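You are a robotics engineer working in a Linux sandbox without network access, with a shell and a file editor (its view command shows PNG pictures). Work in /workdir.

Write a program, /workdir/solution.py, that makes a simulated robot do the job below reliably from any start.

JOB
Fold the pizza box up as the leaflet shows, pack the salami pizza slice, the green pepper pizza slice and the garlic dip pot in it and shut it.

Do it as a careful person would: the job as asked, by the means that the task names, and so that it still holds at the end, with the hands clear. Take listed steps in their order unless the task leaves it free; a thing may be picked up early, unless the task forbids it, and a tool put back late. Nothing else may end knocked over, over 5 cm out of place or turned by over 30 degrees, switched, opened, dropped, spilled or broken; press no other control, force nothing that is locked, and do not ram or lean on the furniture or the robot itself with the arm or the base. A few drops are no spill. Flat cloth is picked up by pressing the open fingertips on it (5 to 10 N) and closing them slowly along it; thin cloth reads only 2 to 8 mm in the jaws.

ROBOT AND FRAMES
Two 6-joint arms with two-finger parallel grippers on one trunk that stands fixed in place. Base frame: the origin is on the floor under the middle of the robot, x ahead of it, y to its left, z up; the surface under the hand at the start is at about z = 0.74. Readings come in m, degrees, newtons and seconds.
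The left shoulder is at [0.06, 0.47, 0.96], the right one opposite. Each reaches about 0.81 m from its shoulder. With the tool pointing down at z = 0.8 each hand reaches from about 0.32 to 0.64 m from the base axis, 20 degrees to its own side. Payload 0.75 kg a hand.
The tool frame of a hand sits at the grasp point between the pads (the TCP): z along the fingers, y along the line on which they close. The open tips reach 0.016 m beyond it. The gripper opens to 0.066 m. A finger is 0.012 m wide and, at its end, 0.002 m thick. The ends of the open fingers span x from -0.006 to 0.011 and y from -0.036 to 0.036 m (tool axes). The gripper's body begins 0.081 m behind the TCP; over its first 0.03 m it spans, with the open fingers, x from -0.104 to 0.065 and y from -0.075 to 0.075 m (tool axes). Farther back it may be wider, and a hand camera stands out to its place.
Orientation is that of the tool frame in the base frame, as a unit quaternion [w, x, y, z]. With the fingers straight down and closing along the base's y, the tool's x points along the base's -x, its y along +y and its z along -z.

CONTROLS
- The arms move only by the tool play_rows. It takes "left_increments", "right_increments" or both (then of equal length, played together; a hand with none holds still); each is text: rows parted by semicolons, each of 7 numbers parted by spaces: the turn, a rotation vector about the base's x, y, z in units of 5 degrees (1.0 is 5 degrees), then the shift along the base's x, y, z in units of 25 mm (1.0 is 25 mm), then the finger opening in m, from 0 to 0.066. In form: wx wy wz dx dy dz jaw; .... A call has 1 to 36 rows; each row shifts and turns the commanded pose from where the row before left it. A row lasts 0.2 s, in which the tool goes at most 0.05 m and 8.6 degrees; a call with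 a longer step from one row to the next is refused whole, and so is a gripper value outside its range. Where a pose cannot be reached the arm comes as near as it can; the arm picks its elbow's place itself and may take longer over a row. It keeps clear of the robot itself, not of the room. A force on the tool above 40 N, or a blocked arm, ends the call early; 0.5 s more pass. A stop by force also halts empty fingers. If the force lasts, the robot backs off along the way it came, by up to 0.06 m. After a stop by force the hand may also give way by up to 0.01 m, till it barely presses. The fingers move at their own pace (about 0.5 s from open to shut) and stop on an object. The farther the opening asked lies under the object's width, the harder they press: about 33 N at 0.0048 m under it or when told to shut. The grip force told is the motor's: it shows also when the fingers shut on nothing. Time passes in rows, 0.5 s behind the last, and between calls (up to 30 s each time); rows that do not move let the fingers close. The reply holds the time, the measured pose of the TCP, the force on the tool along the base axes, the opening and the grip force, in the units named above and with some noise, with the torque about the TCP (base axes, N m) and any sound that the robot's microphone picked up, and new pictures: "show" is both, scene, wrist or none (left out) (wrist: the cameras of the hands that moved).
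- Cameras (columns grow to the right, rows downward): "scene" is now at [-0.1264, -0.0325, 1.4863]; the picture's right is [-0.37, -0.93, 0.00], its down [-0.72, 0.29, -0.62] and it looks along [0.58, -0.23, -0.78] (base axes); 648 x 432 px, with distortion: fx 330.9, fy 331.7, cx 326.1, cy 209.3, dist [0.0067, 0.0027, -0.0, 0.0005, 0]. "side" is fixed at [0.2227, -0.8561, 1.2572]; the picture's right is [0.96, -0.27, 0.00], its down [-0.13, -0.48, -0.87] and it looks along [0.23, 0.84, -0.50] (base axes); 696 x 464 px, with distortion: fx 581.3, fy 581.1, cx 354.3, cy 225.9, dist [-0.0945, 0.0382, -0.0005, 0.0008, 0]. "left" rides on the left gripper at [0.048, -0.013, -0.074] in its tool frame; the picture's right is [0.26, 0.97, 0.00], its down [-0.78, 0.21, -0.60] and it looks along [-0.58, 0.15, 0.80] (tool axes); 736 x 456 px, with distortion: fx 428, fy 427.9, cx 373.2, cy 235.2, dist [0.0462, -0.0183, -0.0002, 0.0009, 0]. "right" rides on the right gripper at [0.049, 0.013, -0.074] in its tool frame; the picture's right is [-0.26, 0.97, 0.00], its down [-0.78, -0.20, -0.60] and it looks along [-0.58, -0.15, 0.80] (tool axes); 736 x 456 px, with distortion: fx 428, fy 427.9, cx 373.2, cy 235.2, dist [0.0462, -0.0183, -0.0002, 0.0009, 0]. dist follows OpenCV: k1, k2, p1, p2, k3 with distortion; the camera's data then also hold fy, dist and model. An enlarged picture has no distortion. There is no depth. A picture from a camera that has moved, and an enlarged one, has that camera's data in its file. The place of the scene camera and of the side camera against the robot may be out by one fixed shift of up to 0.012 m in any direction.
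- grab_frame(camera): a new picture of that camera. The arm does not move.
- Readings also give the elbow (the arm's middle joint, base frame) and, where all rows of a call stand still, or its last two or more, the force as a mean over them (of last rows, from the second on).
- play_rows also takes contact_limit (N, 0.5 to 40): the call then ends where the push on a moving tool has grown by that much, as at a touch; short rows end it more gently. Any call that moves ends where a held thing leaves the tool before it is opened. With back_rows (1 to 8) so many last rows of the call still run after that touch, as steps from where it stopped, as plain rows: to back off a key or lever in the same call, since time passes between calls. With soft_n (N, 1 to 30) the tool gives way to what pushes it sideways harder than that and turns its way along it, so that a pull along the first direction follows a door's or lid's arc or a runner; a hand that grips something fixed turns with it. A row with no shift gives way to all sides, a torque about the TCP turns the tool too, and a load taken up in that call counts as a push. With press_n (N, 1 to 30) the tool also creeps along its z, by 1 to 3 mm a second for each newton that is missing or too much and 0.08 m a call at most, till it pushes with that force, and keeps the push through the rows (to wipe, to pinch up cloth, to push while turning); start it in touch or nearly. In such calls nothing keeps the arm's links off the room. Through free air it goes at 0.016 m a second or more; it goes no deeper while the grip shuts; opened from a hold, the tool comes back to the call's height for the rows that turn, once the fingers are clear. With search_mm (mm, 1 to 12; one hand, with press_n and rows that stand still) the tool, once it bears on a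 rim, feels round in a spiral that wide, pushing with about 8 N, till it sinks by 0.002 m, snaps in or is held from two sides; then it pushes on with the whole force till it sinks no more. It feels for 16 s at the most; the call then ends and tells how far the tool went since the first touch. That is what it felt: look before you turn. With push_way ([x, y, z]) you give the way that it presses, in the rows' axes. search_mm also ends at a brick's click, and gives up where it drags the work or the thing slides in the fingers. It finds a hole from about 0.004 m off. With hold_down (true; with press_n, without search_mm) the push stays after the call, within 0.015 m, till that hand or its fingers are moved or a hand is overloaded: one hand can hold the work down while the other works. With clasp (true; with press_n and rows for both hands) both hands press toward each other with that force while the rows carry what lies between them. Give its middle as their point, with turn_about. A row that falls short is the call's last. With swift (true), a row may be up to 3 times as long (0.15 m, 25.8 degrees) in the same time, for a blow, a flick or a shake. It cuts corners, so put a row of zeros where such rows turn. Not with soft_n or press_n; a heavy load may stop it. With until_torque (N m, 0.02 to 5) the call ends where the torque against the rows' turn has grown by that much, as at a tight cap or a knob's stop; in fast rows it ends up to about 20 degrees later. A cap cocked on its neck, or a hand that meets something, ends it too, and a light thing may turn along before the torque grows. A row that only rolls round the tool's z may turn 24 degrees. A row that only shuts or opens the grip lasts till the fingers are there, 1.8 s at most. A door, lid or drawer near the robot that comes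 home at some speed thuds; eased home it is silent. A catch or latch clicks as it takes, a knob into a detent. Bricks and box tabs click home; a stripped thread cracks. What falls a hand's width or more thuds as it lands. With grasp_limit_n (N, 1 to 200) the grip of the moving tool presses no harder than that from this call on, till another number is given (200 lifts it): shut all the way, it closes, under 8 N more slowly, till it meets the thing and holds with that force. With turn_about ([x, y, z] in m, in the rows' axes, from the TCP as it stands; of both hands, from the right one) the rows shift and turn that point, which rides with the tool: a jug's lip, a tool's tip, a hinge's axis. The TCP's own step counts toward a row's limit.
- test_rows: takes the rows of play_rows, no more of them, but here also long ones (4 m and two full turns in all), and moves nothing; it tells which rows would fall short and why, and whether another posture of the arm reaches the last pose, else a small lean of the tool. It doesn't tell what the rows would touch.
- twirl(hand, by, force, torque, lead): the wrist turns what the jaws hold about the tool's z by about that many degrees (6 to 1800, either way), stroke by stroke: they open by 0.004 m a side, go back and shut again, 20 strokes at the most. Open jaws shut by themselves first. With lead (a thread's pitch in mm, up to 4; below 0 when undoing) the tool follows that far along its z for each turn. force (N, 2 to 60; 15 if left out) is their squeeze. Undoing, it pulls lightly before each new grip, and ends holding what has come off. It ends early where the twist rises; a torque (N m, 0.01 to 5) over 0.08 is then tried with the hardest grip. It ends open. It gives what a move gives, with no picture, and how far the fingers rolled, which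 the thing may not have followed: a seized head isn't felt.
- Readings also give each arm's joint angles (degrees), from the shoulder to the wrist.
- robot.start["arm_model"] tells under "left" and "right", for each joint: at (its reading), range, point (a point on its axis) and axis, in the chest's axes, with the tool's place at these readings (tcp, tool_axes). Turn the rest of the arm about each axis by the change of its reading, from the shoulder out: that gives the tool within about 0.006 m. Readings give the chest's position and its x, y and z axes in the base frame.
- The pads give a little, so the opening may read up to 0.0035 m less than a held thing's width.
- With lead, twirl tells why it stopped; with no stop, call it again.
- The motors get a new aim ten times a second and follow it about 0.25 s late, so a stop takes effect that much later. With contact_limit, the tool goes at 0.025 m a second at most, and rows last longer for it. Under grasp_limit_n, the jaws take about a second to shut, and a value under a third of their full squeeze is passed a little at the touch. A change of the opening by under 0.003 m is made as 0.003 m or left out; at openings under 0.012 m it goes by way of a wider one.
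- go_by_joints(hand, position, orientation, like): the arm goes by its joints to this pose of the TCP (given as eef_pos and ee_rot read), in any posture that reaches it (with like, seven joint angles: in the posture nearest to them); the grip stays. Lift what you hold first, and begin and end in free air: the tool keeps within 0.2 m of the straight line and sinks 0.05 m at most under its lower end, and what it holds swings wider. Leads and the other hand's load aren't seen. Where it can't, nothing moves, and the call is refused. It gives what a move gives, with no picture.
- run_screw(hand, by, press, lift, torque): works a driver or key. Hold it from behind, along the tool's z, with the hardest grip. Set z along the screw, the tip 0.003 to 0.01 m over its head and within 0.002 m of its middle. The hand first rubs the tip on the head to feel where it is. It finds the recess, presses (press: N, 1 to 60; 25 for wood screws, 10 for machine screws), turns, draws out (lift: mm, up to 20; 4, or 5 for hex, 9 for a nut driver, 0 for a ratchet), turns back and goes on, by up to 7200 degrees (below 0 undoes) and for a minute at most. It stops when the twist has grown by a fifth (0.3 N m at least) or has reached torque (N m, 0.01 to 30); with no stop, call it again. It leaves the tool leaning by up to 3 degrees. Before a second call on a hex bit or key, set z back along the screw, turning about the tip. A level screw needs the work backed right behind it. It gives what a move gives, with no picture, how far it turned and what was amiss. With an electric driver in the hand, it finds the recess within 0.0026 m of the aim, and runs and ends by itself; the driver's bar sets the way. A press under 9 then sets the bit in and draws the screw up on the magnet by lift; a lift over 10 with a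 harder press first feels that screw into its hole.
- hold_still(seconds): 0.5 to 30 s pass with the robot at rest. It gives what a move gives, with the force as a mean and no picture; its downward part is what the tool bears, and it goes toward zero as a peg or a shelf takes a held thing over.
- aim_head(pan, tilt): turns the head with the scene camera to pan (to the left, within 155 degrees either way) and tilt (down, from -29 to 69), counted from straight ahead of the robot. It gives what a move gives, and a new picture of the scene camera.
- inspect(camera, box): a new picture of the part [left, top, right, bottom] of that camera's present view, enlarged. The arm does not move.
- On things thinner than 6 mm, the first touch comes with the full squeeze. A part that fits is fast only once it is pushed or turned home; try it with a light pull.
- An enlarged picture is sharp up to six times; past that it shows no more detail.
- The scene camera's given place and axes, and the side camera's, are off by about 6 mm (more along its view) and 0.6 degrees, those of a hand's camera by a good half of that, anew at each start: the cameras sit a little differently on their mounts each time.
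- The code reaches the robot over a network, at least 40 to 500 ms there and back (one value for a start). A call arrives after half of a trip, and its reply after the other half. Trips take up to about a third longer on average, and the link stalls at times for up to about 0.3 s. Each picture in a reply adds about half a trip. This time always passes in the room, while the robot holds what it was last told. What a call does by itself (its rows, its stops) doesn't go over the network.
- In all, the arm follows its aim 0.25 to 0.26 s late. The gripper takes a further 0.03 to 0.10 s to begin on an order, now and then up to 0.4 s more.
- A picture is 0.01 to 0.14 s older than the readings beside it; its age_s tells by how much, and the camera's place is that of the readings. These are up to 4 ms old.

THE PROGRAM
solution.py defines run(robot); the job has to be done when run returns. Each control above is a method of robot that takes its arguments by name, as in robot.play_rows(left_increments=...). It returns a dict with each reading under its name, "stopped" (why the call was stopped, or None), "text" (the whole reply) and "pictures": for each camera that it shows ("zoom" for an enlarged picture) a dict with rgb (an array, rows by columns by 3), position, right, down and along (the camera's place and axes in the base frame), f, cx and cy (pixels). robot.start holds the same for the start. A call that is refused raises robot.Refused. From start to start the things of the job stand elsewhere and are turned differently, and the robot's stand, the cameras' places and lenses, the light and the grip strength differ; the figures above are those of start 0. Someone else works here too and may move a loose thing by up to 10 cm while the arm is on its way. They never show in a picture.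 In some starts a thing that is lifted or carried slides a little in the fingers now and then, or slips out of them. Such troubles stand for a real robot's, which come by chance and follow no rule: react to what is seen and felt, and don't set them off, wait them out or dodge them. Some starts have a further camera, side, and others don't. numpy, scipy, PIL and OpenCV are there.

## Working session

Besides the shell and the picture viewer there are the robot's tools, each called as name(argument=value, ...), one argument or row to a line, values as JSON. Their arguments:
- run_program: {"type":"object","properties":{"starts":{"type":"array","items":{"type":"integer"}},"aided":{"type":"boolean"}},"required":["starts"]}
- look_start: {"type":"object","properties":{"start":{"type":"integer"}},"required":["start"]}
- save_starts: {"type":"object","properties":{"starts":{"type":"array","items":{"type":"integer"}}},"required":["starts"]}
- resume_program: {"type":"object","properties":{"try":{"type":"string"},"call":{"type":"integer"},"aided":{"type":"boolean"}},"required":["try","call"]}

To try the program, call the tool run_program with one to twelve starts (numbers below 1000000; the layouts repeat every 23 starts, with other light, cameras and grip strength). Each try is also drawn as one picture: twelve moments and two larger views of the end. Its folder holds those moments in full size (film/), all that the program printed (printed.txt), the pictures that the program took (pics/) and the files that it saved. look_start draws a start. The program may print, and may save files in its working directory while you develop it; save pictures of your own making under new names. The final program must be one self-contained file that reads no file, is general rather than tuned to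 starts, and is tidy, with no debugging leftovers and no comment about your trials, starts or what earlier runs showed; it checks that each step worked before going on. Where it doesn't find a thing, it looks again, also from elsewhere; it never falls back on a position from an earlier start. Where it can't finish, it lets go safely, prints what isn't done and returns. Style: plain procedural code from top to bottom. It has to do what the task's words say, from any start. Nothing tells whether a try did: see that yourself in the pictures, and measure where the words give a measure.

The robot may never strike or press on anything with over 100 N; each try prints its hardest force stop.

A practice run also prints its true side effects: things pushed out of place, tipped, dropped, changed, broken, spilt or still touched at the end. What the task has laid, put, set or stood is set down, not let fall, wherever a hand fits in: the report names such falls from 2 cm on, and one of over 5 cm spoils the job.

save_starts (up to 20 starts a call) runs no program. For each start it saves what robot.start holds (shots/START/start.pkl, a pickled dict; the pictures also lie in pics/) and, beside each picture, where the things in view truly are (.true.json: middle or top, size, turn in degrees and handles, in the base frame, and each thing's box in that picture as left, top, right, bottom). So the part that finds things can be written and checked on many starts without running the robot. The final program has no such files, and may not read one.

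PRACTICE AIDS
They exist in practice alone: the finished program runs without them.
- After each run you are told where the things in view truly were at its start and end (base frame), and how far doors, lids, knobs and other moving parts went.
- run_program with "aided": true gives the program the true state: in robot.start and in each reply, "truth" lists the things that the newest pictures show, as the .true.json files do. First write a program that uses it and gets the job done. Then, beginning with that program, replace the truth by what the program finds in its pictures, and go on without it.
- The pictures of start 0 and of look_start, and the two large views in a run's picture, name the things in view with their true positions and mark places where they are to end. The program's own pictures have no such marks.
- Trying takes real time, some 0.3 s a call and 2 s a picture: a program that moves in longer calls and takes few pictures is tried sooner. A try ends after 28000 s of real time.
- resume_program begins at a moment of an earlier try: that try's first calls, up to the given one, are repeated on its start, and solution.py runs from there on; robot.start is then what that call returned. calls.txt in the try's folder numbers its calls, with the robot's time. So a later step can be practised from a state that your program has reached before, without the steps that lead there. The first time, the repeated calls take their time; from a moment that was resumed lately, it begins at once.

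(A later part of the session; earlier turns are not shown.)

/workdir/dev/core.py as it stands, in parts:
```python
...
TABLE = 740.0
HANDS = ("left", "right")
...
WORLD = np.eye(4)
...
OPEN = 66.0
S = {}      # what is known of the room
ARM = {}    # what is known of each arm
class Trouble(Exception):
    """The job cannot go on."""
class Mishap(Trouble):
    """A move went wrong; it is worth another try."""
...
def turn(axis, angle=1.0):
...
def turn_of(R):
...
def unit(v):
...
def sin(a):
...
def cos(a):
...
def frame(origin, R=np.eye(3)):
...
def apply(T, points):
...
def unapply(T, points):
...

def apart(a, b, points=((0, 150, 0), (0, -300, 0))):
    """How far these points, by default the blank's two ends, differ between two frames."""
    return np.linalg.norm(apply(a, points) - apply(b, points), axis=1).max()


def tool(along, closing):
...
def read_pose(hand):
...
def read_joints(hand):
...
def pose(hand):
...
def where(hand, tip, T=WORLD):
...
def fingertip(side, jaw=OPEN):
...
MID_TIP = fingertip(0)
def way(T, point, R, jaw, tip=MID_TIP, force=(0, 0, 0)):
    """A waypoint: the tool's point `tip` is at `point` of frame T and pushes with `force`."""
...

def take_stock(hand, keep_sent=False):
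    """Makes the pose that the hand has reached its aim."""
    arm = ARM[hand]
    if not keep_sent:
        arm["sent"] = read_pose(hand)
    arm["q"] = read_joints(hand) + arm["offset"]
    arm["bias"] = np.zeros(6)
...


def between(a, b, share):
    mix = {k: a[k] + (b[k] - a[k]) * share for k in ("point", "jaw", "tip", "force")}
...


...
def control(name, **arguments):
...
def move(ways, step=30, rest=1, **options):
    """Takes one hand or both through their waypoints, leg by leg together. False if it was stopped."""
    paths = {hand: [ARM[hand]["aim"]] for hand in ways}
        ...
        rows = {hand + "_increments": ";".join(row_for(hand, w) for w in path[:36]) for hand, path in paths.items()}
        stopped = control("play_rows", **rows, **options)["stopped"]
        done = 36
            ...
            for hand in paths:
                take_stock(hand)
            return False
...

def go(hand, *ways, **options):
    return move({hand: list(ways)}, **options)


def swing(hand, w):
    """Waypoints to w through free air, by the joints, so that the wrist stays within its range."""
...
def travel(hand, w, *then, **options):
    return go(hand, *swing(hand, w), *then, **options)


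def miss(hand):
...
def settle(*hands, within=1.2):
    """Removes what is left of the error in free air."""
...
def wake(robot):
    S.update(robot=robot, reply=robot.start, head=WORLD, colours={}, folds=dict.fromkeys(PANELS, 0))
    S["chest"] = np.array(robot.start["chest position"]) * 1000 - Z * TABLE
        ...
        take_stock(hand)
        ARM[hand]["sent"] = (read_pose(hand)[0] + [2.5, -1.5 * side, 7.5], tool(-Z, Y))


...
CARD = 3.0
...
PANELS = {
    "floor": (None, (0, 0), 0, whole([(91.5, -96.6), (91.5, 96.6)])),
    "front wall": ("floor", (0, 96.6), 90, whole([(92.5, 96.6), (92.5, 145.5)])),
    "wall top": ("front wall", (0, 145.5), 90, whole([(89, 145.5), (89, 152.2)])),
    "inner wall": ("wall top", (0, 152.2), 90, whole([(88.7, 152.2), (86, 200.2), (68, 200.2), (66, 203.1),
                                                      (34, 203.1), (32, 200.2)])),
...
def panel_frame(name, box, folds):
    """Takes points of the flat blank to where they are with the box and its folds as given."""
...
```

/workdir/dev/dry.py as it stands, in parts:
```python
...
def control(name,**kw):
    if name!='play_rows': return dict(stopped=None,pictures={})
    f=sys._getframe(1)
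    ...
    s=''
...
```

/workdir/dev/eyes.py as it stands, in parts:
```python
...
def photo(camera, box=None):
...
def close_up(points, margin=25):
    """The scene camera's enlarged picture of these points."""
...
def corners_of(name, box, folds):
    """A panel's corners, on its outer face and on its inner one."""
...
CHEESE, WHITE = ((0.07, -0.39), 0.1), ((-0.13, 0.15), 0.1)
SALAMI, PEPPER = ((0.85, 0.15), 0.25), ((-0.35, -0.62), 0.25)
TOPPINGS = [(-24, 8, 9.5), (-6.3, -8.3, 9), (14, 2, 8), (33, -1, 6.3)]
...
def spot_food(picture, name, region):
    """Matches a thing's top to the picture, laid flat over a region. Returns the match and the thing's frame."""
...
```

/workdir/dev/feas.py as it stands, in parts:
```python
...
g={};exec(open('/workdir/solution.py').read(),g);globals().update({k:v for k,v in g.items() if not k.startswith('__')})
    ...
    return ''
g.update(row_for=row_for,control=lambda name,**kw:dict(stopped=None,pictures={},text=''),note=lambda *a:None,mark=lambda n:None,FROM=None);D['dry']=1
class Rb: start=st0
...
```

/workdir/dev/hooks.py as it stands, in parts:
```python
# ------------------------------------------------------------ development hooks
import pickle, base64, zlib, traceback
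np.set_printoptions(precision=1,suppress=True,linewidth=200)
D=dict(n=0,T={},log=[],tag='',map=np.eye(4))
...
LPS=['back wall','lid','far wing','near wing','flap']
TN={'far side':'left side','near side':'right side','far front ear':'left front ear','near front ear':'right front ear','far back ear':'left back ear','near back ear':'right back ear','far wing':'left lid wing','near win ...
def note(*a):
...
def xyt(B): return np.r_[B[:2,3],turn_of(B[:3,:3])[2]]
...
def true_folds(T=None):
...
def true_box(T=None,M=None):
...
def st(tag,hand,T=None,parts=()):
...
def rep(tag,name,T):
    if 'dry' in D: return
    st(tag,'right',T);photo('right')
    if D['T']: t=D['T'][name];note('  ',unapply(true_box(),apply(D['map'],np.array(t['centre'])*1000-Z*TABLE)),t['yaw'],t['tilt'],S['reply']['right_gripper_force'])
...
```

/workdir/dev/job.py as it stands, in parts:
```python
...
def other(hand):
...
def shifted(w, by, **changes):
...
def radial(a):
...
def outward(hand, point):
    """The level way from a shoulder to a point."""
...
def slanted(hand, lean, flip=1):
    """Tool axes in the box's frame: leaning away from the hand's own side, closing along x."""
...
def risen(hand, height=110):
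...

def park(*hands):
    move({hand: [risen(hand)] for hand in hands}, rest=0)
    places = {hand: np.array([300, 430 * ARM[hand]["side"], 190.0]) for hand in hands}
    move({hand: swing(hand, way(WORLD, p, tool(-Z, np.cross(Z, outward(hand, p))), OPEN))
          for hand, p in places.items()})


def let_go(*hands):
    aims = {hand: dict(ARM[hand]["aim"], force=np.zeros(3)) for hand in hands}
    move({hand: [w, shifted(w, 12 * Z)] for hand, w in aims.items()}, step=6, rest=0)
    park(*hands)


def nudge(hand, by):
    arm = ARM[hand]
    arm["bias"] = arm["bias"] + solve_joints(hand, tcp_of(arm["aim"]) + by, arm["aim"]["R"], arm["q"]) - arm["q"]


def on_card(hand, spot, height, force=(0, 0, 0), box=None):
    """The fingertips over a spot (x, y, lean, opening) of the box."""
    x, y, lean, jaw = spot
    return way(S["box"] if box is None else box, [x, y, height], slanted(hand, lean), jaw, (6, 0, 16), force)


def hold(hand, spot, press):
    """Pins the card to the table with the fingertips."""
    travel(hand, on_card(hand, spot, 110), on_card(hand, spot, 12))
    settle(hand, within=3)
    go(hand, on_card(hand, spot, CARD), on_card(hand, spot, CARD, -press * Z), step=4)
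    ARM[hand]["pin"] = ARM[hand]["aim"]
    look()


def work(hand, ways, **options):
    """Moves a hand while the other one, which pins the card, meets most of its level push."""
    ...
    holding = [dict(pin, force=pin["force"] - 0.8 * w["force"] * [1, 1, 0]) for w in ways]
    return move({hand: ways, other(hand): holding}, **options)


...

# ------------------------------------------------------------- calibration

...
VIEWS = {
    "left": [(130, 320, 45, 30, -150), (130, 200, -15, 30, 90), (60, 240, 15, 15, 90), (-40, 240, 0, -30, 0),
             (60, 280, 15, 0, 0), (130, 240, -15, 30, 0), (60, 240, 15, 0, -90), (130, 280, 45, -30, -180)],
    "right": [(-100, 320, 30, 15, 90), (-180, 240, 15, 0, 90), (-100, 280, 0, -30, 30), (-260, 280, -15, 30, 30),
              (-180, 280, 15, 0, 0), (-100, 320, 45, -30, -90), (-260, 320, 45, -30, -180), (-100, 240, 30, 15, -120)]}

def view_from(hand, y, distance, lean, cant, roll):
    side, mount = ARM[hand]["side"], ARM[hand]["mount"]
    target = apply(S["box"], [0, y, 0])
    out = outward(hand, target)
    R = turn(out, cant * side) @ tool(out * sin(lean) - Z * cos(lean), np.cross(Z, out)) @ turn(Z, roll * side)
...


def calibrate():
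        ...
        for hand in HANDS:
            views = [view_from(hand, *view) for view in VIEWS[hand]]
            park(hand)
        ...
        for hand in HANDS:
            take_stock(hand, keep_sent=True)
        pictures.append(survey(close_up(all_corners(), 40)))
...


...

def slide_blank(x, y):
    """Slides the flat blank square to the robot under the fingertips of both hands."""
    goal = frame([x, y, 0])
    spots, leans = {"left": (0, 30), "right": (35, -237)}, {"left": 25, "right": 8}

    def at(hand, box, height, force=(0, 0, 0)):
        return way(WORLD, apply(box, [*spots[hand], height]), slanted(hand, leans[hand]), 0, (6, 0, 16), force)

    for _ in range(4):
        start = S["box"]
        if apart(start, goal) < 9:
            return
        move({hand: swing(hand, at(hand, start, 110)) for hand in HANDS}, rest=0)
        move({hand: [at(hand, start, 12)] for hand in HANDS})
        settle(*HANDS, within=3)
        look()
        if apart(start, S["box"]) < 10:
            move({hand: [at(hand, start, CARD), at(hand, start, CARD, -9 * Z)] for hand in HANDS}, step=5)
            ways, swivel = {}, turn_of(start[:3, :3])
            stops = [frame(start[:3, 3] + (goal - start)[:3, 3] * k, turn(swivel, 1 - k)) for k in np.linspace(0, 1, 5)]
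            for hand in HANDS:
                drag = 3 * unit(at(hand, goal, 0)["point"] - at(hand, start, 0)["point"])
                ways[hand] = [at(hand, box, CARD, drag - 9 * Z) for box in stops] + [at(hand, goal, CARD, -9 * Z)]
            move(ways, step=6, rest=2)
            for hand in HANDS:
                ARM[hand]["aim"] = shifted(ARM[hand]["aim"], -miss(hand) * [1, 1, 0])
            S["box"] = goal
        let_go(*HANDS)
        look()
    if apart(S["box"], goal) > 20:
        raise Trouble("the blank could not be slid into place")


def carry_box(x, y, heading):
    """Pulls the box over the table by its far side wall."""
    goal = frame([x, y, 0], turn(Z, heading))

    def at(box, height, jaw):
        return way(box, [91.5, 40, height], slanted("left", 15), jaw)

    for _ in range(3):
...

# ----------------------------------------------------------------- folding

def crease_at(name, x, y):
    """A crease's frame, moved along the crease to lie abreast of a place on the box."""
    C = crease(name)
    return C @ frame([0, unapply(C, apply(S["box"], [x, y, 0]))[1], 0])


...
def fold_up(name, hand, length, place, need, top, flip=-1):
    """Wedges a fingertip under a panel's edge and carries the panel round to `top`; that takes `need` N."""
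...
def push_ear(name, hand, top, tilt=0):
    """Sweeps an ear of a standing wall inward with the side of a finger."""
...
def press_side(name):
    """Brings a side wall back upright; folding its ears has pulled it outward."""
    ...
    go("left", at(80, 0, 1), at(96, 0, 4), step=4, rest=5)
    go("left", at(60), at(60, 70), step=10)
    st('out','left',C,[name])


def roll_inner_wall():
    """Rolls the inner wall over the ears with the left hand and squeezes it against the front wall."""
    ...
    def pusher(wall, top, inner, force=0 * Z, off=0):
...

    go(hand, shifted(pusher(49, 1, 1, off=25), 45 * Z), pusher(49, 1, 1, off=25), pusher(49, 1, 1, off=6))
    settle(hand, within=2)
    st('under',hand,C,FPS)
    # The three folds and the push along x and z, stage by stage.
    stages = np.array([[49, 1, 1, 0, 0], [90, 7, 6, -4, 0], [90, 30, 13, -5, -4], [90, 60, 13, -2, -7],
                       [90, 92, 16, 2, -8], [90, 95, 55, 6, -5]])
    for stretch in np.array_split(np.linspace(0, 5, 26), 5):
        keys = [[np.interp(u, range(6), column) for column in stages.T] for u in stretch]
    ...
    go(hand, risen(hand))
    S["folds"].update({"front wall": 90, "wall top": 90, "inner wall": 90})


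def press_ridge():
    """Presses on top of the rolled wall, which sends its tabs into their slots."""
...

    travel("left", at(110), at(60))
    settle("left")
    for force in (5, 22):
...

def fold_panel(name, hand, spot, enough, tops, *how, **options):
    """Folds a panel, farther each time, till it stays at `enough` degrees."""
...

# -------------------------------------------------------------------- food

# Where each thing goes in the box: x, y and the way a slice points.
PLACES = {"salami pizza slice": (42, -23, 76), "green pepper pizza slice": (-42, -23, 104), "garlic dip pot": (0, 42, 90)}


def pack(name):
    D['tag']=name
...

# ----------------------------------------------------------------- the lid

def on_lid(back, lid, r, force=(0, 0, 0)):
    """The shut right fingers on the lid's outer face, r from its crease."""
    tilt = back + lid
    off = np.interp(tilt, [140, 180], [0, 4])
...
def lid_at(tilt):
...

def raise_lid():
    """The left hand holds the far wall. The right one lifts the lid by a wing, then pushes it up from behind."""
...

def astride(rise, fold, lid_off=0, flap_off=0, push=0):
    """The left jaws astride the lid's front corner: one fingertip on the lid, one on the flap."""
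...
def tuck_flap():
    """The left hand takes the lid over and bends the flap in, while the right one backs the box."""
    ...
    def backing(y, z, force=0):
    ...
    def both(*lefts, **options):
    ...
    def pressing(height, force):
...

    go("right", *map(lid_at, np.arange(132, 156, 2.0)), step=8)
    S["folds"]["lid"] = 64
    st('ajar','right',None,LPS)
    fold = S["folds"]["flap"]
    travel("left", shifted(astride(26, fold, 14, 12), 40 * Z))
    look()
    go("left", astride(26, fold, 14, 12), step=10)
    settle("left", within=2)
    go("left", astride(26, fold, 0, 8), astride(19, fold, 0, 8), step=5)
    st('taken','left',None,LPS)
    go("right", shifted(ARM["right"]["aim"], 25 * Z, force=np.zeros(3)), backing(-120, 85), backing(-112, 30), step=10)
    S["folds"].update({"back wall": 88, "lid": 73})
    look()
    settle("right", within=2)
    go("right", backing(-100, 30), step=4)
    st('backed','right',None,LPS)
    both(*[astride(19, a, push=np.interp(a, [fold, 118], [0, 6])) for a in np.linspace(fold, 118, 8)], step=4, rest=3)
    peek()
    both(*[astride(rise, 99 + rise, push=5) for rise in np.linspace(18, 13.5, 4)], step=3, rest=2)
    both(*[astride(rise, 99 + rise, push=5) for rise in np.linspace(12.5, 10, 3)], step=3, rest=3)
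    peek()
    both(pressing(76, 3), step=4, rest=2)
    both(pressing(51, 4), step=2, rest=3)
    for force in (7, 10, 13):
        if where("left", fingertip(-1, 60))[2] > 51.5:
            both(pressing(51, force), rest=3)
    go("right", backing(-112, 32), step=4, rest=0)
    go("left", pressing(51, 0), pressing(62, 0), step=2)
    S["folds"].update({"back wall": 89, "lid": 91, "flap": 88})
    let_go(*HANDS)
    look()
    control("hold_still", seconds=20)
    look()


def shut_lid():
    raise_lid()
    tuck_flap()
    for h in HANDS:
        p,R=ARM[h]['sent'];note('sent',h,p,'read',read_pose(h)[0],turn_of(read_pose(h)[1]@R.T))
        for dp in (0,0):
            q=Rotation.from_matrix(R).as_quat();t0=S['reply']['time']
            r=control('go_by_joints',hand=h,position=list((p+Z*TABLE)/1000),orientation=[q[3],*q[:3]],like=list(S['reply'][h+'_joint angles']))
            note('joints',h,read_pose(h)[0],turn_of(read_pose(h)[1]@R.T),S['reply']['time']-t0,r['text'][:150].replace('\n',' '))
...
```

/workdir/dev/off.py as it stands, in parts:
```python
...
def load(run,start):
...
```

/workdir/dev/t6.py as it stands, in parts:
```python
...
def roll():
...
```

```bash
cd /workdir/dev; python3 - <<'E'
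s=open('eyes.py').read()
s=s.replace("((-0.35, -0.62), 0.25)","((-0.35, -0.62), 0.19)")
open('eyes.py','w').write(s)

s=open('core.py').read()
a=s.index('def take_stock(');b=s.index('def between(')
s=s[:a]+'''def take_stock(hand):
    """Makes the pose that the hand has reached its aim."""
    arm = ARM[hand]
    arm["q"] = read_joints(hand) + arm["offset"]
    arm["bias"] = np.zeros(6)
    arm["aim"] = way(WORLD, *pose(hand), arm["aim"]["jaw"], np.zeros(3))


def lose_track(hand):
    """What the motors aim at is not known any more; the reading has to stand in till `regain_track`."""
    ARM[hand].update(sent=read_pose(hand), q=read_joints(hand) + ARM[hand]["offset"], adrift=True)


def regain_track(hand):
    p, R = ARM[hand]["sent"]
    control("go_by_joints", hand=hand, position=((p + Z * TABLE) / 1000).tolist(),
            orientation=np.roll(Rotation.from_matrix(R).as_quat(), 1).tolist(),
            like=list(S["reply"][hand + "_joint angles"]))
    ARM[hand]["adrift"] = False


'''+s[b:]
a=s.index('        stopped = control("play_rows", **rows');b=s.index('def go(hand')
s=s[:a]+'''        reply, done = control("play_rows", **rows, **options), 36
        stopped = reply["stopped"] or "out of reach" in reply["text"] and "a pose was out of reach"
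        if stopped:
            for hand in paths:
                lose_track(hand)
            if "left the tool" not in stopped or S["carrying"]:
                for hand in paths:
                    take_stock(hand)
                raise Mishap(stopped)
            # Card has only slid between the jaws: go on from that row.
            done = int(re.search(r"row (\\d+)", stopped).group(1))
            for path in paths.values():
                path.insert(done, path[done - 1])
        paths = {hand: path[done:] for hand, path in paths.items()}


'''+s[b:]
s=s.replace('leg by leg together. False if it was stopped."""','leg by leg together."""')
s=s.replace("    return move({hand: list(ways)}, **options)","    move({hand: list(ways)}, **options)")
s=s.replace("    return go(hand, *swing(hand, w), *then, **options)","    go(hand, *swing(hand, w), *then, **options)")
s=s.replace('''colours={}, folds=dict.fromkeys(PANELS, 0))''','''colours={}, folds=dict.fromkeys(PANELS, 0), carrying=False)''')
s=s.replace('''        ARM[hand]["sent"] = (read_pose(hand)[0] + [2.5, -1.5 * side, 7.5], tool(-Z, Y))
''','''        lose_track(hand)
''')
open('core.py','w').write(s)

s=open('job.py').read()
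def sub(a,b,new):
    global s
    i=s.index(a);j=s.index(b,i) if b else len(s);s=s[:i]+new+s[j:]
sub('def park(','def nudge(','''def park(*hands):
    move({hand: [risen(hand)] for hand in hands}, rest=0)
    for hand in hands:
        if ARM[hand]["adrift"]:
            regain_track(hand)
    places = {hand: np.array([300, 430 * ARM[hand]["side"], 190.0]) for hand in hands}
    move({hand: swing(hand, way(WORLD, p, tool(-Z, np.cross(Z, outward(hand, p))), OPEN))
          for hand, p in places.items()})


def lift_off(*hands):
    aims = {hand: dict(ARM[hand]["aim"], force=np.zeros(3)) for hand in hands}
    move({hand: [w, shifted(w, 12 * Z)] for hand, w in aims.items()}, step=6, rest=0)


def let_go(*hands):
    lift_off(*hands)
    park(*hands)


def withdraw():
    """Gets the hands clear after a mishap: the jaws let go and back out the way they point."""
    note('MISHAP',sys.exc_info()[1])
    S["carrying"] = False
    for hand in sorted(HANDS, key=lambda hand: -ARM[hand]["aim"]["force"][2]):
        if ARM[hand]["aim"]["point"][2] < 180:
            w = dict(ARM[hand]["aim"], force=np.zeros(3), jaw=min(OPEN, gap(hand) + 10))
            go(hand, w, rest=3, grasp_limit_n=200)
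            go(hand, shifted(w, 5 * Z - 50 * w["R"][:, 2]), step=8)
    for hand in HANDS:
        park(hand)


''')
sub('def on_card(','def work(','''def hover(hand, place):
    """Takes a hand to place(), which depends on where the box lies, till the box is seen to lie there."""
    for _ in range(3):
        box = S["box"]
        travel(hand, place())
        look()
        if apart(box, S["box"]) < 10:
            return
    raise Mishap("the box does not lie still")


def hold(hand, spot, press):
    """Pins the card to the table with the fingertips, at a spot (x, y, lean, opening) of the box."""
    x, y, lean, jaw = spot

    def at(height, force=0):
        return way(S["box"], [x, y, height], slanted(hand, lean), jaw, (6, 0, 16), -force * Z)

    hover(hand, lambda: at(110))
    go(hand, at(110), at(12))
    settle(hand, within=3)
    go(hand, at(CARD), at(CARD, press), step=4)
    ARM[hand]["pin"] = ARM[hand]["aim"]
    look()


''')
s=s.replace("    return move({hand: ways, other(hand): holding}, **options)","    move({hand: ways, other(hand): holding}, **options)")
sub('def apart(','# ------------------------------------------------------------- calibration','')
s=s.replace("take_stock(hand, keep_sent=True)","take_stock(hand)")
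sub('def slide_blank(','# ----------------------------------------------------------------- folding','''def slide_blank(x, y):
    """Slides the flat blank square to the robot under the fingertips of both hands."""
    goal = frame([x, y, 0])
    spots, leans = {"left": (0, 30), "right": (35, -237)}, {"left": 25, "right": 8}

    def at(hand, box, height, force=(0, 0, 0)):
        return way(WORLD, apply(box, [*spots[hand], height]), slanted(hand, leans[hand]), 0, (6, 0, 16), force)

    if apart(S["box"], goal) < 15:
        return
    move({hand: swing(hand, at(hand, S["box"], 110)) for hand in HANDS}, rest=0)
    for _ in range(7):
        start = S["box"]
        move({hand: [at(hand, start, 14)] for hand in HANDS})
        settle(*HANDS, within=3)
        look()
        if apart(start, S["box"]) > 10:
            continue
        # The fingertips slip on the card, so they go somewhat farther than it is to go.
        shares = np.linspace(0, 1 + min(0.6, 20 / apart(start, goal)), 5)
        stops = [frame(start[:3, 3] + (goal - start)[:3, 3] * k, turn(turn_of(start[:3, :3]), 1 - k)) for k in shares]
        move({hand: [at(hand, start, CARD), at(hand, start, CARD, -8 * Z)] for hand in HANDS}, step=5)
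        ways = {}
        for hand in HANDS:
            drag = 5 * unit(at(hand, goal, 0)["point"] - at(hand, start, 0)["point"])
            ways[hand] = [at(hand, box, CARD, drag - 8 * Z) for box in stops]
        move(ways, step=6, rest=2)
        for hand in HANDS:
            ARM[hand]["aim"] = shifted(ARM[hand]["aim"], -miss(hand) * [1, 1, 0])
        lift_off(*HANDS)
        S["box"] = stops[2]
        look()
        if apart(S["box"], goal) < 15:
            break
    park(*HANDS)
    look()
    if apart(S["box"], goal) > 35:
        raise Mishap("the blank could not be slid into place")


def carry_box(x, y, heading):
    """Pulls the box over the table by its far side wall."""
    goal = frame([x, y, 0], turn(Z, heading))

    def at(box, height, jaw):
        return way(box, [91.5, 40, height], slanted("left", 15), jaw)

    for _ in range(4):
        if apart(S["box"], goal) < 10:
            return
        hover("left", lambda: at(S["box"], 110, 36))
        go("left", at(S["box"], 110, 36), at(S["box"], 30, 36))
        settle("left", within=2)
        go("left", at(S["box"], 30, 0), rest=4, grasp_limit_n=10)
        st('grip','left')
        if gap("left") > 0.8:
            go("left", at(goal, 30, 0), step=6)
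            settle("left", within=1.5)
            st('there','left',goal)
            S["box"] = goal
        go("left", at(S["box"], 30, 30), rest=2, grasp_limit_n=200)
        park("left")
        look()
    if apart(S["box"], goal) > 20:
        raise Mishap("the box could not be moved into place")


''')
s=s.replace('''    go(hand, shifted(pusher(49, 1, 1, off=25), 45 * Z), pusher(49, 1, 1, off=25), pusher(49, 1, 1, off=6))
''','''    now = [S["folds"][name] for name in FRONT]
    outside = shifted(pusher(*now, off=22), 45 * C[:3, :3] @ radial(now[0]))
    travel(hand, shifted(outside, 45 * Z), outside)
    go(hand, pusher(*now, off=22), pusher(*now, off=6), step=15)
''')
s=s.replace('''    stages = np.array([[49, 1, 1, 0, 0], [90, 7, 6, -4, 0], [90, 30, 13, -5, -4], [90, 60, 13, -2, -7],
                       [90, 92, 16, 2, -8], [90, 95, 55, 6, -5]])
''','''    stages = np.array([[0, 0, 0, 0, 0], [90, 7, 6, -4, 0], [90, 30, 13, -5, -4], [90, 60, 13, -2, -7],
                       [90, 92, 16, 2, -8], [90, 95, 55, 6, -5]], float)
    stages[:, :3] = np.maximum(stages[:, :3], now)
''')
s=s.replace('''    S["folds"].update({"front wall": 90, "wall top": 90, "inner wall": 90})
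''','''    S["folds"].update(dict.fromkeys(FRONT, 90))
''')
s=s.replace('''    travel("left", at(110), at(60))
''','''    hover("left", lambda: at(110))
    go("left", at(110), at(60))
''')
s=s.replace('''# ----------------------------------------------------------------- folding
''','''# ----------------------------------------------------------------- folding

FRONT = ("front wall", "wall top", "inner wall")
FLOOR_SPOT = (0, -35, 40, 0)
LID_SPOT = (0, -206, 39, 0)

''')
sub('def fold_panel(','# -------------------------------------------------------------------- food','''def fold_panel(name, hand, place, spot, enough, top, *how, **options):
    """Folds a panel with the box at `place`, farther each time, till it stays at `enough` degrees."""
    ears = [ear for ear in PANELS if PANELS[ear][0] == name]
    for more in (0, 2, 4, 5):
        try:
            if name != "far side":
                carry_box(*place)
            elif S["folds"][name] < 15:
                slide_blank(*place)
            hold(other(hand), spot, 22)
            fold_up(name, hand, *how, top + more, **options)
            S["folds"].update(dict.fromkeys(ears, -38))
            park(hand)
            let_go(other(hand))
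        except Mishap:
            withdraw()
        look([name, *ears], [(0, 0, 0), (45, 0, 0), (88, -38, -38)])
        if S["folds"][name] >= enough:
            return
    raise Trouble("the %s does not stay folded" % name)


def fold_ear(name, hand, place, spot, tilt=0):
    for top in (160, 163, 166, 168):
        try:
            carry_box(*place)
            hold(other(hand), spot, 15)
            push_ear(name, hand, top, tilt)
            park(hand)
            let_go(other(hand))
        except Mishap:
            withdraw()
        look([PANELS[name][0], name], [(84, angle) for angle in (-40, 0, 45, 85)])
        if S["folds"][name] > 72:
            return
    raise Trouble("the %s does not stay folded" % name)


def fold_sides():
    fold_panel("far side", "left", (380, 120), (0, -25, 35, OPEN), 78, 159, 49.1, (0, 42), 7)
    fold_panel("near side", "right", (413, 102, 2), (15, -2, 30, OPEN), 78, 159, 49.1, (0, -68), 7, flip=1)


def fold_ears():
    fold_ear("near back ear", "right", (412, 106, 1), (0, 25, 30, OPEN))
    fold_ear("far back ear", "right", (388, 115, -6), (0, 25, 30, OPEN), tilt=5)
    fold_ear("far front ear", "left", (388, 115, -6), FLOOR_SPOT)
    fold_ear("near front ear", "left", (388, 115, -6), FLOOR_SPOT)


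def fold_front():
    for _ in range(4):
        try:
            carry_box(388, 115, -6)
            hold("right", FLOOR_SPOT, 22)
            press_side("near side")
            press_side("far side")
            if S["folds"]["front wall"] < 28:
                fold_up("front wall", "left", 103.6, (0, 0), 3.5, 88)
                park("left")
                look(["front wall"], [(0,), (45,)])
            if S["folds"]["front wall"] >= 28:
                roll_inner_wall()
            park("left")
            let_go("right")
        except Mishap:
            withdraw()
        look(FRONT, [(0, 0, 0), (45, 0, 0), (45, 45, 45), (90, 90, 90)])
        if S["folds"]["front wall"] > 82 and S["folds"]["wall top"] + S["folds"]["inner wall"] > 160:
            break
    else:
        raise Trouble("the inner wall does not lock")
    S["folds"].update({name: 90 for name in PANELS if name in FRONT or "side" in name or "front ear" in name})
    try:
        press_ridge()
        park("left")
    except Mishap:
        withdraw()
    look()


def fold_lid_edges():
    fold_panel("far wing", "right", (400, 146, -2), LID_SPOT, 86, 166, 41, (0, -285), 8)
    fold_panel("near wing", "right", (388, 158, 11), LID_SPOT, 86, 168, 41, (0, -285), 8)
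    # The flap has to stay short of upright: its spring against the inner wall is what keeps the lid shut.
    fold_panel("flap", "right", (388, 158, 11), LID_SPOT, 68, 140, 39.5, (0, 0), 8)


''')
s=s.replace('''    go("left", at(60), at(60, 70), step=10)
''','''    go("left", at(60), at(60, 70), step=10)
    S["folds"][name] = 90
''')
sub('def pack(name)','# ----------------------------------------------------------------- the lid','''def food_near(name, point, reach):
    """The thing's frame, if the scene camera shows it within reach of a point."""
    region = [(int(v - reach), int(v + reach)) for v in point[:2]]
    picture = close_up([[x, y, z] for x in region[0] for y in region[1] for z in (0, 35)], 0)
    score, T = spot_food(picture, name, region)
    seen_food(name,score,T)
    return T if score > 0.35 else None


def find_food(name):
    """Looks for a thing beside the box, then on it, then from above with the right hand's camera."""
    for point in ([440, -390], [400, -100], [400, 120]):
        T = food_near(name, point, 210)
        if T is not None:
            return T
    for y in (-400, -200, 0):
        picture = view_from("right", np.array([420, y, 0]), 320, 15, 0, 0)
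        park("right")
        score, T = spot_food(picture, name, [(220, 620), (y - 200, y + 200)])
        if score > 0.35:
            return T
    raise Trouble("the %s was not found" % name)


def put_in_box(name, T):
    """Takes a thing, which was seen at T, lightly by its sides and sets it down at its place."""
    hand, pot = "right", "pot" in name
    x, y, heading = PLACES[name]
    goal = S["box"] @ frame([x, y, CARD], turn(Z, heading))
    lean, middle, tip = (33, [0, 0, 20], [1, 0, 0]) if pot else (22, [-11, 0, 11], [1, 0, 10])
    outline = [[-40, 0, 0], [40, 0, 0]]

    def at(T, up, jaw, back=0):
        return way(T, middle + up * Z - back * X, tool(X * sin(lean) - Z * cos(lean), Y), jaw, tip)

    def over(T, height, jaw):
        return at(T, height - T[2, 3], jaw)

    travel(hand, over(T, 90, OPEN), rest=0)
    for _ in range(4):
        go(hand, at(T, 26, OPEN, 12), step=20)
        settle(hand, within=2)
        before, T = T, food_near(name, T[:3, 3], 170)
        if T is None:
            raise Mishap("the %s has gone" % name)
        if apart(before, T, outline) < 7:
            T = before
            break
        go(hand, over(before, 66, OPEN), over(T, 66, OPEN), rest=0)
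    go(hand, at(T, 0, OPEN), step=8)
    settle(hand, within=1.5)
    go(hand, at(T, 0, 0), rest=7, grasp_limit_n=5 if pot else 4)
    rep('grip',name,T)
    width, S["carrying"] = gap(hand), True
    if not 25 < width < 58:
        raise Mishap("the grip missed the %s" % name)
    for ways, step in [([at(T, 15, 0)], 5), ([over(T, 70, 0), over(goal, 70, 0)], 20), ([at(goal, 14, 0)], 12)]:
        go(hand, *ways, step=step)
        if gap(hand) < 20:
            raise Mishap("the %s has slipped out" % name)
    settle(hand, within=1.5)
    rep('over',name,goal)
    go(hand, at(goal, -1, 0), step=4, rest=2)
    S["carrying"], jaw = False, min(OPEN, width + 12)
    go(hand, at(goal, -1, jaw), rest=3)
    go(hand, at(goal, 25, jaw), step=8, rest=0)
    go(hand, risen(hand), grasp_limit_n=200)
    rep('off',name,goal)


def is_packed(name):
    T = food_near(name, S["box"][:3, 3], 130)
    return T is not None and np.abs(unapply(S["box"], T[:3, 3])[:2] - PLACES[name][:2]).max() < 18


def pack(name):
    D['tag']=name
    for _ in range(5):
        try:
            carry_box(352, 102, -6)
            put_in_box(name, find_food(name))
            park("right")
            look()
            if is_packed(name):
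                return
        except Mishap:
            withdraw()
            look()
    raise Trouble("the %s could not be packed" % name)


def pack_food():
    for name in PLACES:
        pack(name)


''')
s=s.replace('{"salami pizza slice": (42, -23, 76), "green pepper pizza slice": (-42, -23, 104),','{"salami pizza slice": (44, -12, 76), "green pepper pizza slice": (-44, -12, 104),')
s=s.replace('''def view_from(hand, y, distance, lean, cant, roll):
    side, mount = ARM[hand]["side"], ARM[hand]["mount"]
    target = apply(S["box"], [0, y, 0])
''','''def view_from(hand, target, distance, lean, cant, roll):
    side, mount = ARM[hand]["side"], ARM[hand]["mount"]
''')
s=s.replace("views = [view_from(hand, *view) for view in VIEWS[hand]]","views = [view_from(hand, apply(S[\"box\"], y * Y), *how) for y, *how in VIEWS[hand]]")
sub('def raise_lid(','def astride(','''def lid_tilt():
    return S["folds"]["back wall"] + S["folds"]["lid"]


def lift_lid():
    """Lifts the flat lid by a wing, so far that it stays a little off the table afterwards."""
    def pinch(tilt, jaw, force=0, up=0):
        folds = dict(S["folds"], **{"back wall": 0.62 * tilt, "lid": 0.38 * tilt})
        point = apply(panel_frame("far wing", WORLD, folds), [111, -265, CARD / 2]) + up * Z
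        R = turn(Y, 90 - S["folds"]["far wing"]) @ slanted("right", 15 - 0.45 * tilt)
        return way(S["box"], point, R, jaw, MID_TIP, force * (Y * sin(tilt) + Z * cos(tilt)))

    travel("right", pinch(0, 30, up=80), pinch(0, 30))
    settle("right", within=2)
    go("right", pinch(0, 0), rest=4, grasp_limit_n=8)
    st('pinch','right',None,LPS)
    go("right", *[pinch(tilt, 0, 2) for tilt in np.arange(2, 63, 3.0)], step=12)
    st('raised','right',None,LPS)
    go("right", *[pinch(tilt, 0) for tilt in np.arange(59, 22, -4.0)], rest=2)
    go("right", pinch(23, 26), rest=2, grasp_limit_n=200)
    go("right", pinch(23, 26, up=70), rest=0)
    park("right")
    S["folds"].update({"back wall": 10, "lid": 3})
    look(LID, [(0, 0), (10, 3)])


def raise_lid():
    """The left hand holds the box by its far wall, while the right one pushes the lid up from behind."""
    D['tag']='lid'

    def rim(height, jaw, force=0, y=40):
        return way(S["box"], [91.5, y, height], slanted("left", 42, -1), jaw, MID_TIP, -force * Z)

    held = lid_tilt() < 115
    if held:
        hover("left", lambda: rim(120, 26, y=100))
        go("left", rim(120, 26, y=100), rim(66, 26, y=60), rim(38, 26))
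        settle("left", within=2)
        go("left", rim(38, 0), rest=4)
        go("left", rim(38, 0, 6))
        st('rim','left',None,LPS)
    if lid_tilt() < 8:
        lift_lid()
    if lid_tilt() < 8:
        raise Mishap("the lid has not come off the table")
    if lid_tilt() < 45:
        start = 15
        travel("right", on_lid(30, 0, 260), on_lid(7.5, 0, 235), step=20)
        go("right", on_lid(7.5, 0, 165), step=10)
    else:
        start = min(lid_tilt() - 25, 120)
        travel("right", shifted(lid_at(start), -70 * S["box"][:3, 1]))
    st('under','right',None,LPS)
    for arc in np.array_split(np.arange(start, 131, 3.0), 3):
        go("right", *map(lid_at, arc), step=12)
        st('lid %d'%arc[-1],'right',None,LPS)
    if held:
        go("left", rim(38, 22), rest=3)
        go("left", rim(66, 22, y=70), rim(70, 22, y=130), step=10, rest=0)
        go("left", rim(170, 22, y=160))
    go("right", *map(lid_at, np.arange(132, 156, 2.0)), step=8)
    S["folds"].update({"back wall": 90, "lid": 65, "far back ear": 90, "near back ear": 90})
    st('ajar','right',None,LPS)


''')
s=s.replace('''# ----------------------------------------------------------------- the lid
''','''# ----------------------------------------------------------------- the lid

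LID = ("back wall", "lid")

''')
sub('''    go("right", *map(lid_at, np.arange(132, 156, 2.0)), step=8)
    S["folds"]["lid"] = 64''',None,'''    fold = S["folds"]["flap"]
    hover("left", lambda: shifted(astride(26, fold, 14, 12), 40 * Z))
    go("left", astride(26, fold, 14, 12), step=10)
    settle("left", within=2)
    go("left", astride(26, fold, 0, 8), astride(19, fold, 0, 8), step=5)
    st('taken','left',None,LPS)
    go("right", shifted(ARM["right"]["aim"], 25 * Z, force=np.zeros(3)), backing(-120, 85), backing(-112, 30), step=10)
    S["folds"].update({"back wall": 89, "lid": 72})
    look()
    settle("right", within=2)
    go("right", backing(-100, 30), step=4)
    st('backed','right',None,LPS)
    both(*[astride(19, a, push=np.interp(a, [fold, 115], [0, 5])) for a in np.linspace(fold, 115, 8)], step=4, rest=3)
    both(*[astride(rise, 97 + rise, push=4.5) for rise in np.linspace(18, 10.5, 8)], step=3, rest=3)
    both(pressing(77, 2), step=4, rest=2)
    for height, force in [(55, 2), (52, 3), (52, 6), (52, 9), (52, 12)]:
        if where("left", fingertip(-1, 60))[2] > 52:
            both(pressing(height, force), step=2, rest=3)
    go("right", backing(-112, 32), step=4, rest=0)
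    go("left", pressing(52, 0), pressing(62, 0), step=2)
    S["folds"].update({"back wall": 89, "lid": 91})
    let_go(*HANDS)


def shut_lid():
    for _ in range(4):
        try:
            raise_lid()
            tuck_flap()
        except Mishap:
            withdraw()
        control("hold_still", seconds=5)
        look(LID, [(0, 0), (10, 3), (50, 13), (50, 56), (86, 56), (88, 92)])
        if lid_tilt() > 174:
            return
        look(["flap"], [(0,), (40,), (78,)])
        if S["folds"]["flap"] < 50:
            break
    raise Trouble("the lid does not stay shut")


STEPS = [calibrate, fold_sides, fold_ears, fold_front, fold_lid_edges, pack_food, shut_lid]
''')
open('job.py','w').write(s)

s=open('hooks.py').read()
s=s.replace("import pickle, base64, zlib, traceback","import pickle, base64, zlib, traceback, sys")
s=s.replace("st(tag,'right',T);photo('right')","st(tag,'right',T)")
s+='''def seen(picture,names,share):
    o=['look',xyt(S['box']),'%.2f'%share]
    if D['T']:
        f=true_folds();o+=['err',xyt(np.linalg.inv(true_box())@S['box'])]+['%s %d/%d'%(n,S['folds'][n],f[n]) for n in PANELS if n in names or abs(S['folds'][n]-f[n])>10 and TN.get(n,n) in D['seen']]
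    else: o+=['%s %d'%(n,S['folds'][n]) for n in names]
    note(*o)
def seen_food(name,score,T):
    o=['food',name[:6],'%.2f'%score,xyt(T),T[2,3]]
    if D['T']: t=D['T'][name];o+=['err',T[:2,3]-apply(D['map'],np.array(t['centre'])*1000)[:2],t['yaw'],t['tilt']]
    note(*o)
'''
open('hooks.py','w').write(s)
for f in('dry.py','feas.py'):
    s=open(f).read()
    s=s.replace("g.update(row_for=row_for,","exec(open('/workdir/dev/dryaid.py').read(),g);g.update(row_for=row_for,").replace("dict(stopped=None,pictures={})","dict(stopped=None,pictures={},text='')")
    open(f,'w').write(s)
open('dryaid.py','w').write('''
def look(*a): pass
def regain_track(h): pass
FT={'salami pizza slice':(611,-359,92),'green pepper pizza slice':(526,-368,101),'garlic dip pot':(439,-378,90)}
def food_near(name,p,r):
    x,y,t=FT[name];return frame([x,y,12],turn(Z,t))
def is_packed(n): return True
def gap(h): return 40 if D['tag'] in FT and h=='right' else max(2,ARM[h]['aim']['jaw'])
_slide=slide_blank
def slide_blank(x,y):
    S['box']=frame([x,y,0])
''')
E
python3 build.py "core eyes job hooks"; python3 dry.py 2>&1 | tail -60
```

```text
far side fold_up 274 hh 4 
roll roll_inner_wall 383 hh 60  | l pan 11 inner wall [ 28  29 110  38  38  -7]
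salami pizza slice put_in_box 554 hh 688  | r x 618 [  2  49  56  23  76 -95]
salami pizza slice put_in_box 556 hh 712  | r x 639 [  1  53  58  23  71 -99]
salami pizza slice put_in_box 565 hh 718  | r x 649 [  2  55  59  24  68 -99]
salami pizza slice put_in_box 567 hh 718  | r x 649 [  2  55  59  24  68 -99]
salami pizza slice put_in_box 573 hh 715  | r x 647 [  2  54  59  24  69 -99]
salami pizza slice put_in_box 573 hh 229  | r x 638 [ 57  52  54   6  53 -16]
salami pizza slice put_in_box 578 hh 246  | r pan 12 far back ear [ 57  58  55   7  45 -17]
salami pizza slice put_in_box 580 hh 251  | r pan 12 far back ear [ 57  58  55   7  45 -17]
green pepper pizza slice put_in_box 578 hh 232  | r pan 12 near back ear [ 61  54  64  18  46 -47]
green pepper pizza slice put_in_box 580 hh 236  | r pan 12 near back ear [ 61  54  64  18  46 -47]
garlic dip pot put_in_box 573 hh 175  | r lim 5 [ 61  64  44  19  43 -34]
garlic dip pot put_in_box 578 hh 195  | r lim 4 [ 61  66  43  19  42 -34]
garlic dip pot put_in_box 580 hh 199  | r lim 4 [ 61  66  43  19  42 -34]
garlic dip pot put_in_box 581 hh 189  | r lim 4 [ 61  63  44  18  44 -33]
```

```bash
cd /workdir/dev; cat > k7.py <<'E'
exec(open('/workdir/dev/off.py').read())
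import json
from scipy.spatial import cKDTree
def outline(o,n=40): o=np.array(o,float);return np.vstack([np.linspace(a,b,n) for a,b in zip(o,np.roll(o,-1,0))])
Bs=[]
for s in range(23):
    T={}
    for f in glob.glob('/workdir/shots/%d/pics/*.true.json'%s):
        j=json.load(open(f));j=j if isinstance(j,list) else j.get('things',j.get('truth'))
        T.update({t['name']:t for t in j})
    b=T['pizza board'];l=T.get('leaflet')
    Bs.append((s,frame(np.array(b['centre'])*1000*[1,1,0],turn(Z,b['yaw'])),l and frame(np.array(l['centre'])*1000*[1,1,0],turn(Z,l['yaw'])),[np.round(np.array(T[n]['centre'][:2])*1000).astype(int).tolist()+[T[n]['yaw']] for n in('salami pizza slice','garlic dip pot') if n in T]))
def dist(F,h,pts): L=np.abs(unapply(F,pts)[:,:2])-h;return (np.linalg.norm(np.maximum(L,0),axis=1)+np.minimum(L.max(1),0)).min()
for pl,folds in [((380,120,0),{}),((380,100,0),{}),((380,120,8),{}),((413,102,2),{}),((413,110,2),{}),((388,115,-6),{}),((352,102,-6),{'flap':76}),((350,90,-6),{'flap':76}),((400,146,-2),{})]:
    S['box']=frame([*pl[:2],0],turn(Z,pl[2]));S['folds']=dict(dict.fromkeys(PANELS,0),**folds)
    pts=np.vstack([outline(corners_of(n,S['box'],S['folds'])[0]) for n in PANELS])
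    print(pl,'board',np.sort([int(dist(B,[62.5,135],pts)) for s,B,l,_ in Bs])[:8],'leaflet',np.sort([int(dist(l,[210,97],pts)) for s,B,l,_ in Bs if l is not None])[:4])
for s,B,l,f in Bs: print(s,xyt(B),f)
E
python3 k7.py
```

```text
Traceback (most recent call last):
  File "/workdir/dev/k7.py", line 11, in <module>
    b=T['pizza board'];l=T.get('leaflet')
      ~^^^^^^^^^^^^^^^
KeyError: 'pizza board'
```

```bash
cd /workdir/dev; sed -i "s/    b=T\['pizza board'\];l=T.get('leaflet')/    if 'pizza board' not in T: print('no board',s);continue\n    b=T['pizza board'];l=T.get('leaflet')/" k7.py; python3 k7.py
```

```text
no board 0
no board 22
(380, 120, 0) board [32 41 47 50 52 58 59 59] leaflet []
(380, 100, 0) board [12 21 27 30 32 39 39 40] leaflet []
(380, 120, 8) board [26 35 43 52 56 57 58 59] leaflet []
(413, 102, 2) board [12 21 29 29 32 36 37 41] leaflet []
(413, 110, 2) board [20 29 37 37 40 44 45 48] leaflet []
(388, 115, -6) board [27 37 40 42 47 51 52 52] leaflet []
(352, 102, -6) board [39 49 56 65 66 68 68 70] leaflet []
(350, 90, -6) board [27 37 44 54 56 57 57 58] leaflet []
(400, 146, -2) board [59 68 74 75 76 81 81 82] leaflet []
1 [ 543. -384. -100.] [[627, -398, 75.0], [456, -369, -100.0]]
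2 [ 430. -425.  -90.] [[515, -425, 85.0], [342, -424, -90.0]]
3 [ 458. -396.  -77.] [[541, -377, 98.0], [373, -415, -77.0]]
4 [ 451. -381.  -80.] [[535, -366, 95.0], [364, -396, -80.0]]
5 [ 467. -391. -113.] [[545, -424, 62.0], [386, -357, -113.0]]
6 [ 510. -362.  -80.] [[594, -347, 95.0], [424, -378, -80.0]]
7 [ 433. -415.  -83.] [[518, -404, 92.0], [346, -426, -83.0]]
8 [ 404. -379.  -88.] [[489, -376, 87.0], [316, -382, -88.0]]
9 [ 491. -376.  -90.] [[576, -376, 85.0], [403, -375, -90.0]]
10 [ 491. -358.  -80.] [[574, -343, 95.0], [404, -374, -80.0]]
11 [ 446. -412.  -81.] [[530, -399, 94.0], [359, -425, -81.0]]
12 [ 416. -373.  -86.] [[501, -368, 89.0], [328, -379, -86.0]]
13 [ 453. -417.  -87.] [[538, -413, 88.0], [365, -422, -87.0]]
14 [ 517. -379.  -93.] [[602, -383, 82.0], [429, -375, -93.0]]
15 [ 526. -368.  -83.] [[611, -359, 92.0], [439, -378, -83.0]]
16 [ 426. -385.  -94.] [[511, -391, 81.0], [339, -378, -94.0]]
17 [ 486. -396.  -78.] [[569, -378, 97.0], [400, -415, -78.0]]
18 [ 473. -411.  -83.] [[557, -401, 92.0], [385, -422, -83.0]]
19 [ 472. -385. -105.] [[554, -407, 70.0], [387, -362, -105.0]]
20 [ 404. -363.  -93.] [[489, -367, 82.0], [316, -359, -93.0]]
21 [ 414. -376.  -82.] [[499, -365, 93.0], [327, -388, -82.0]]
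```

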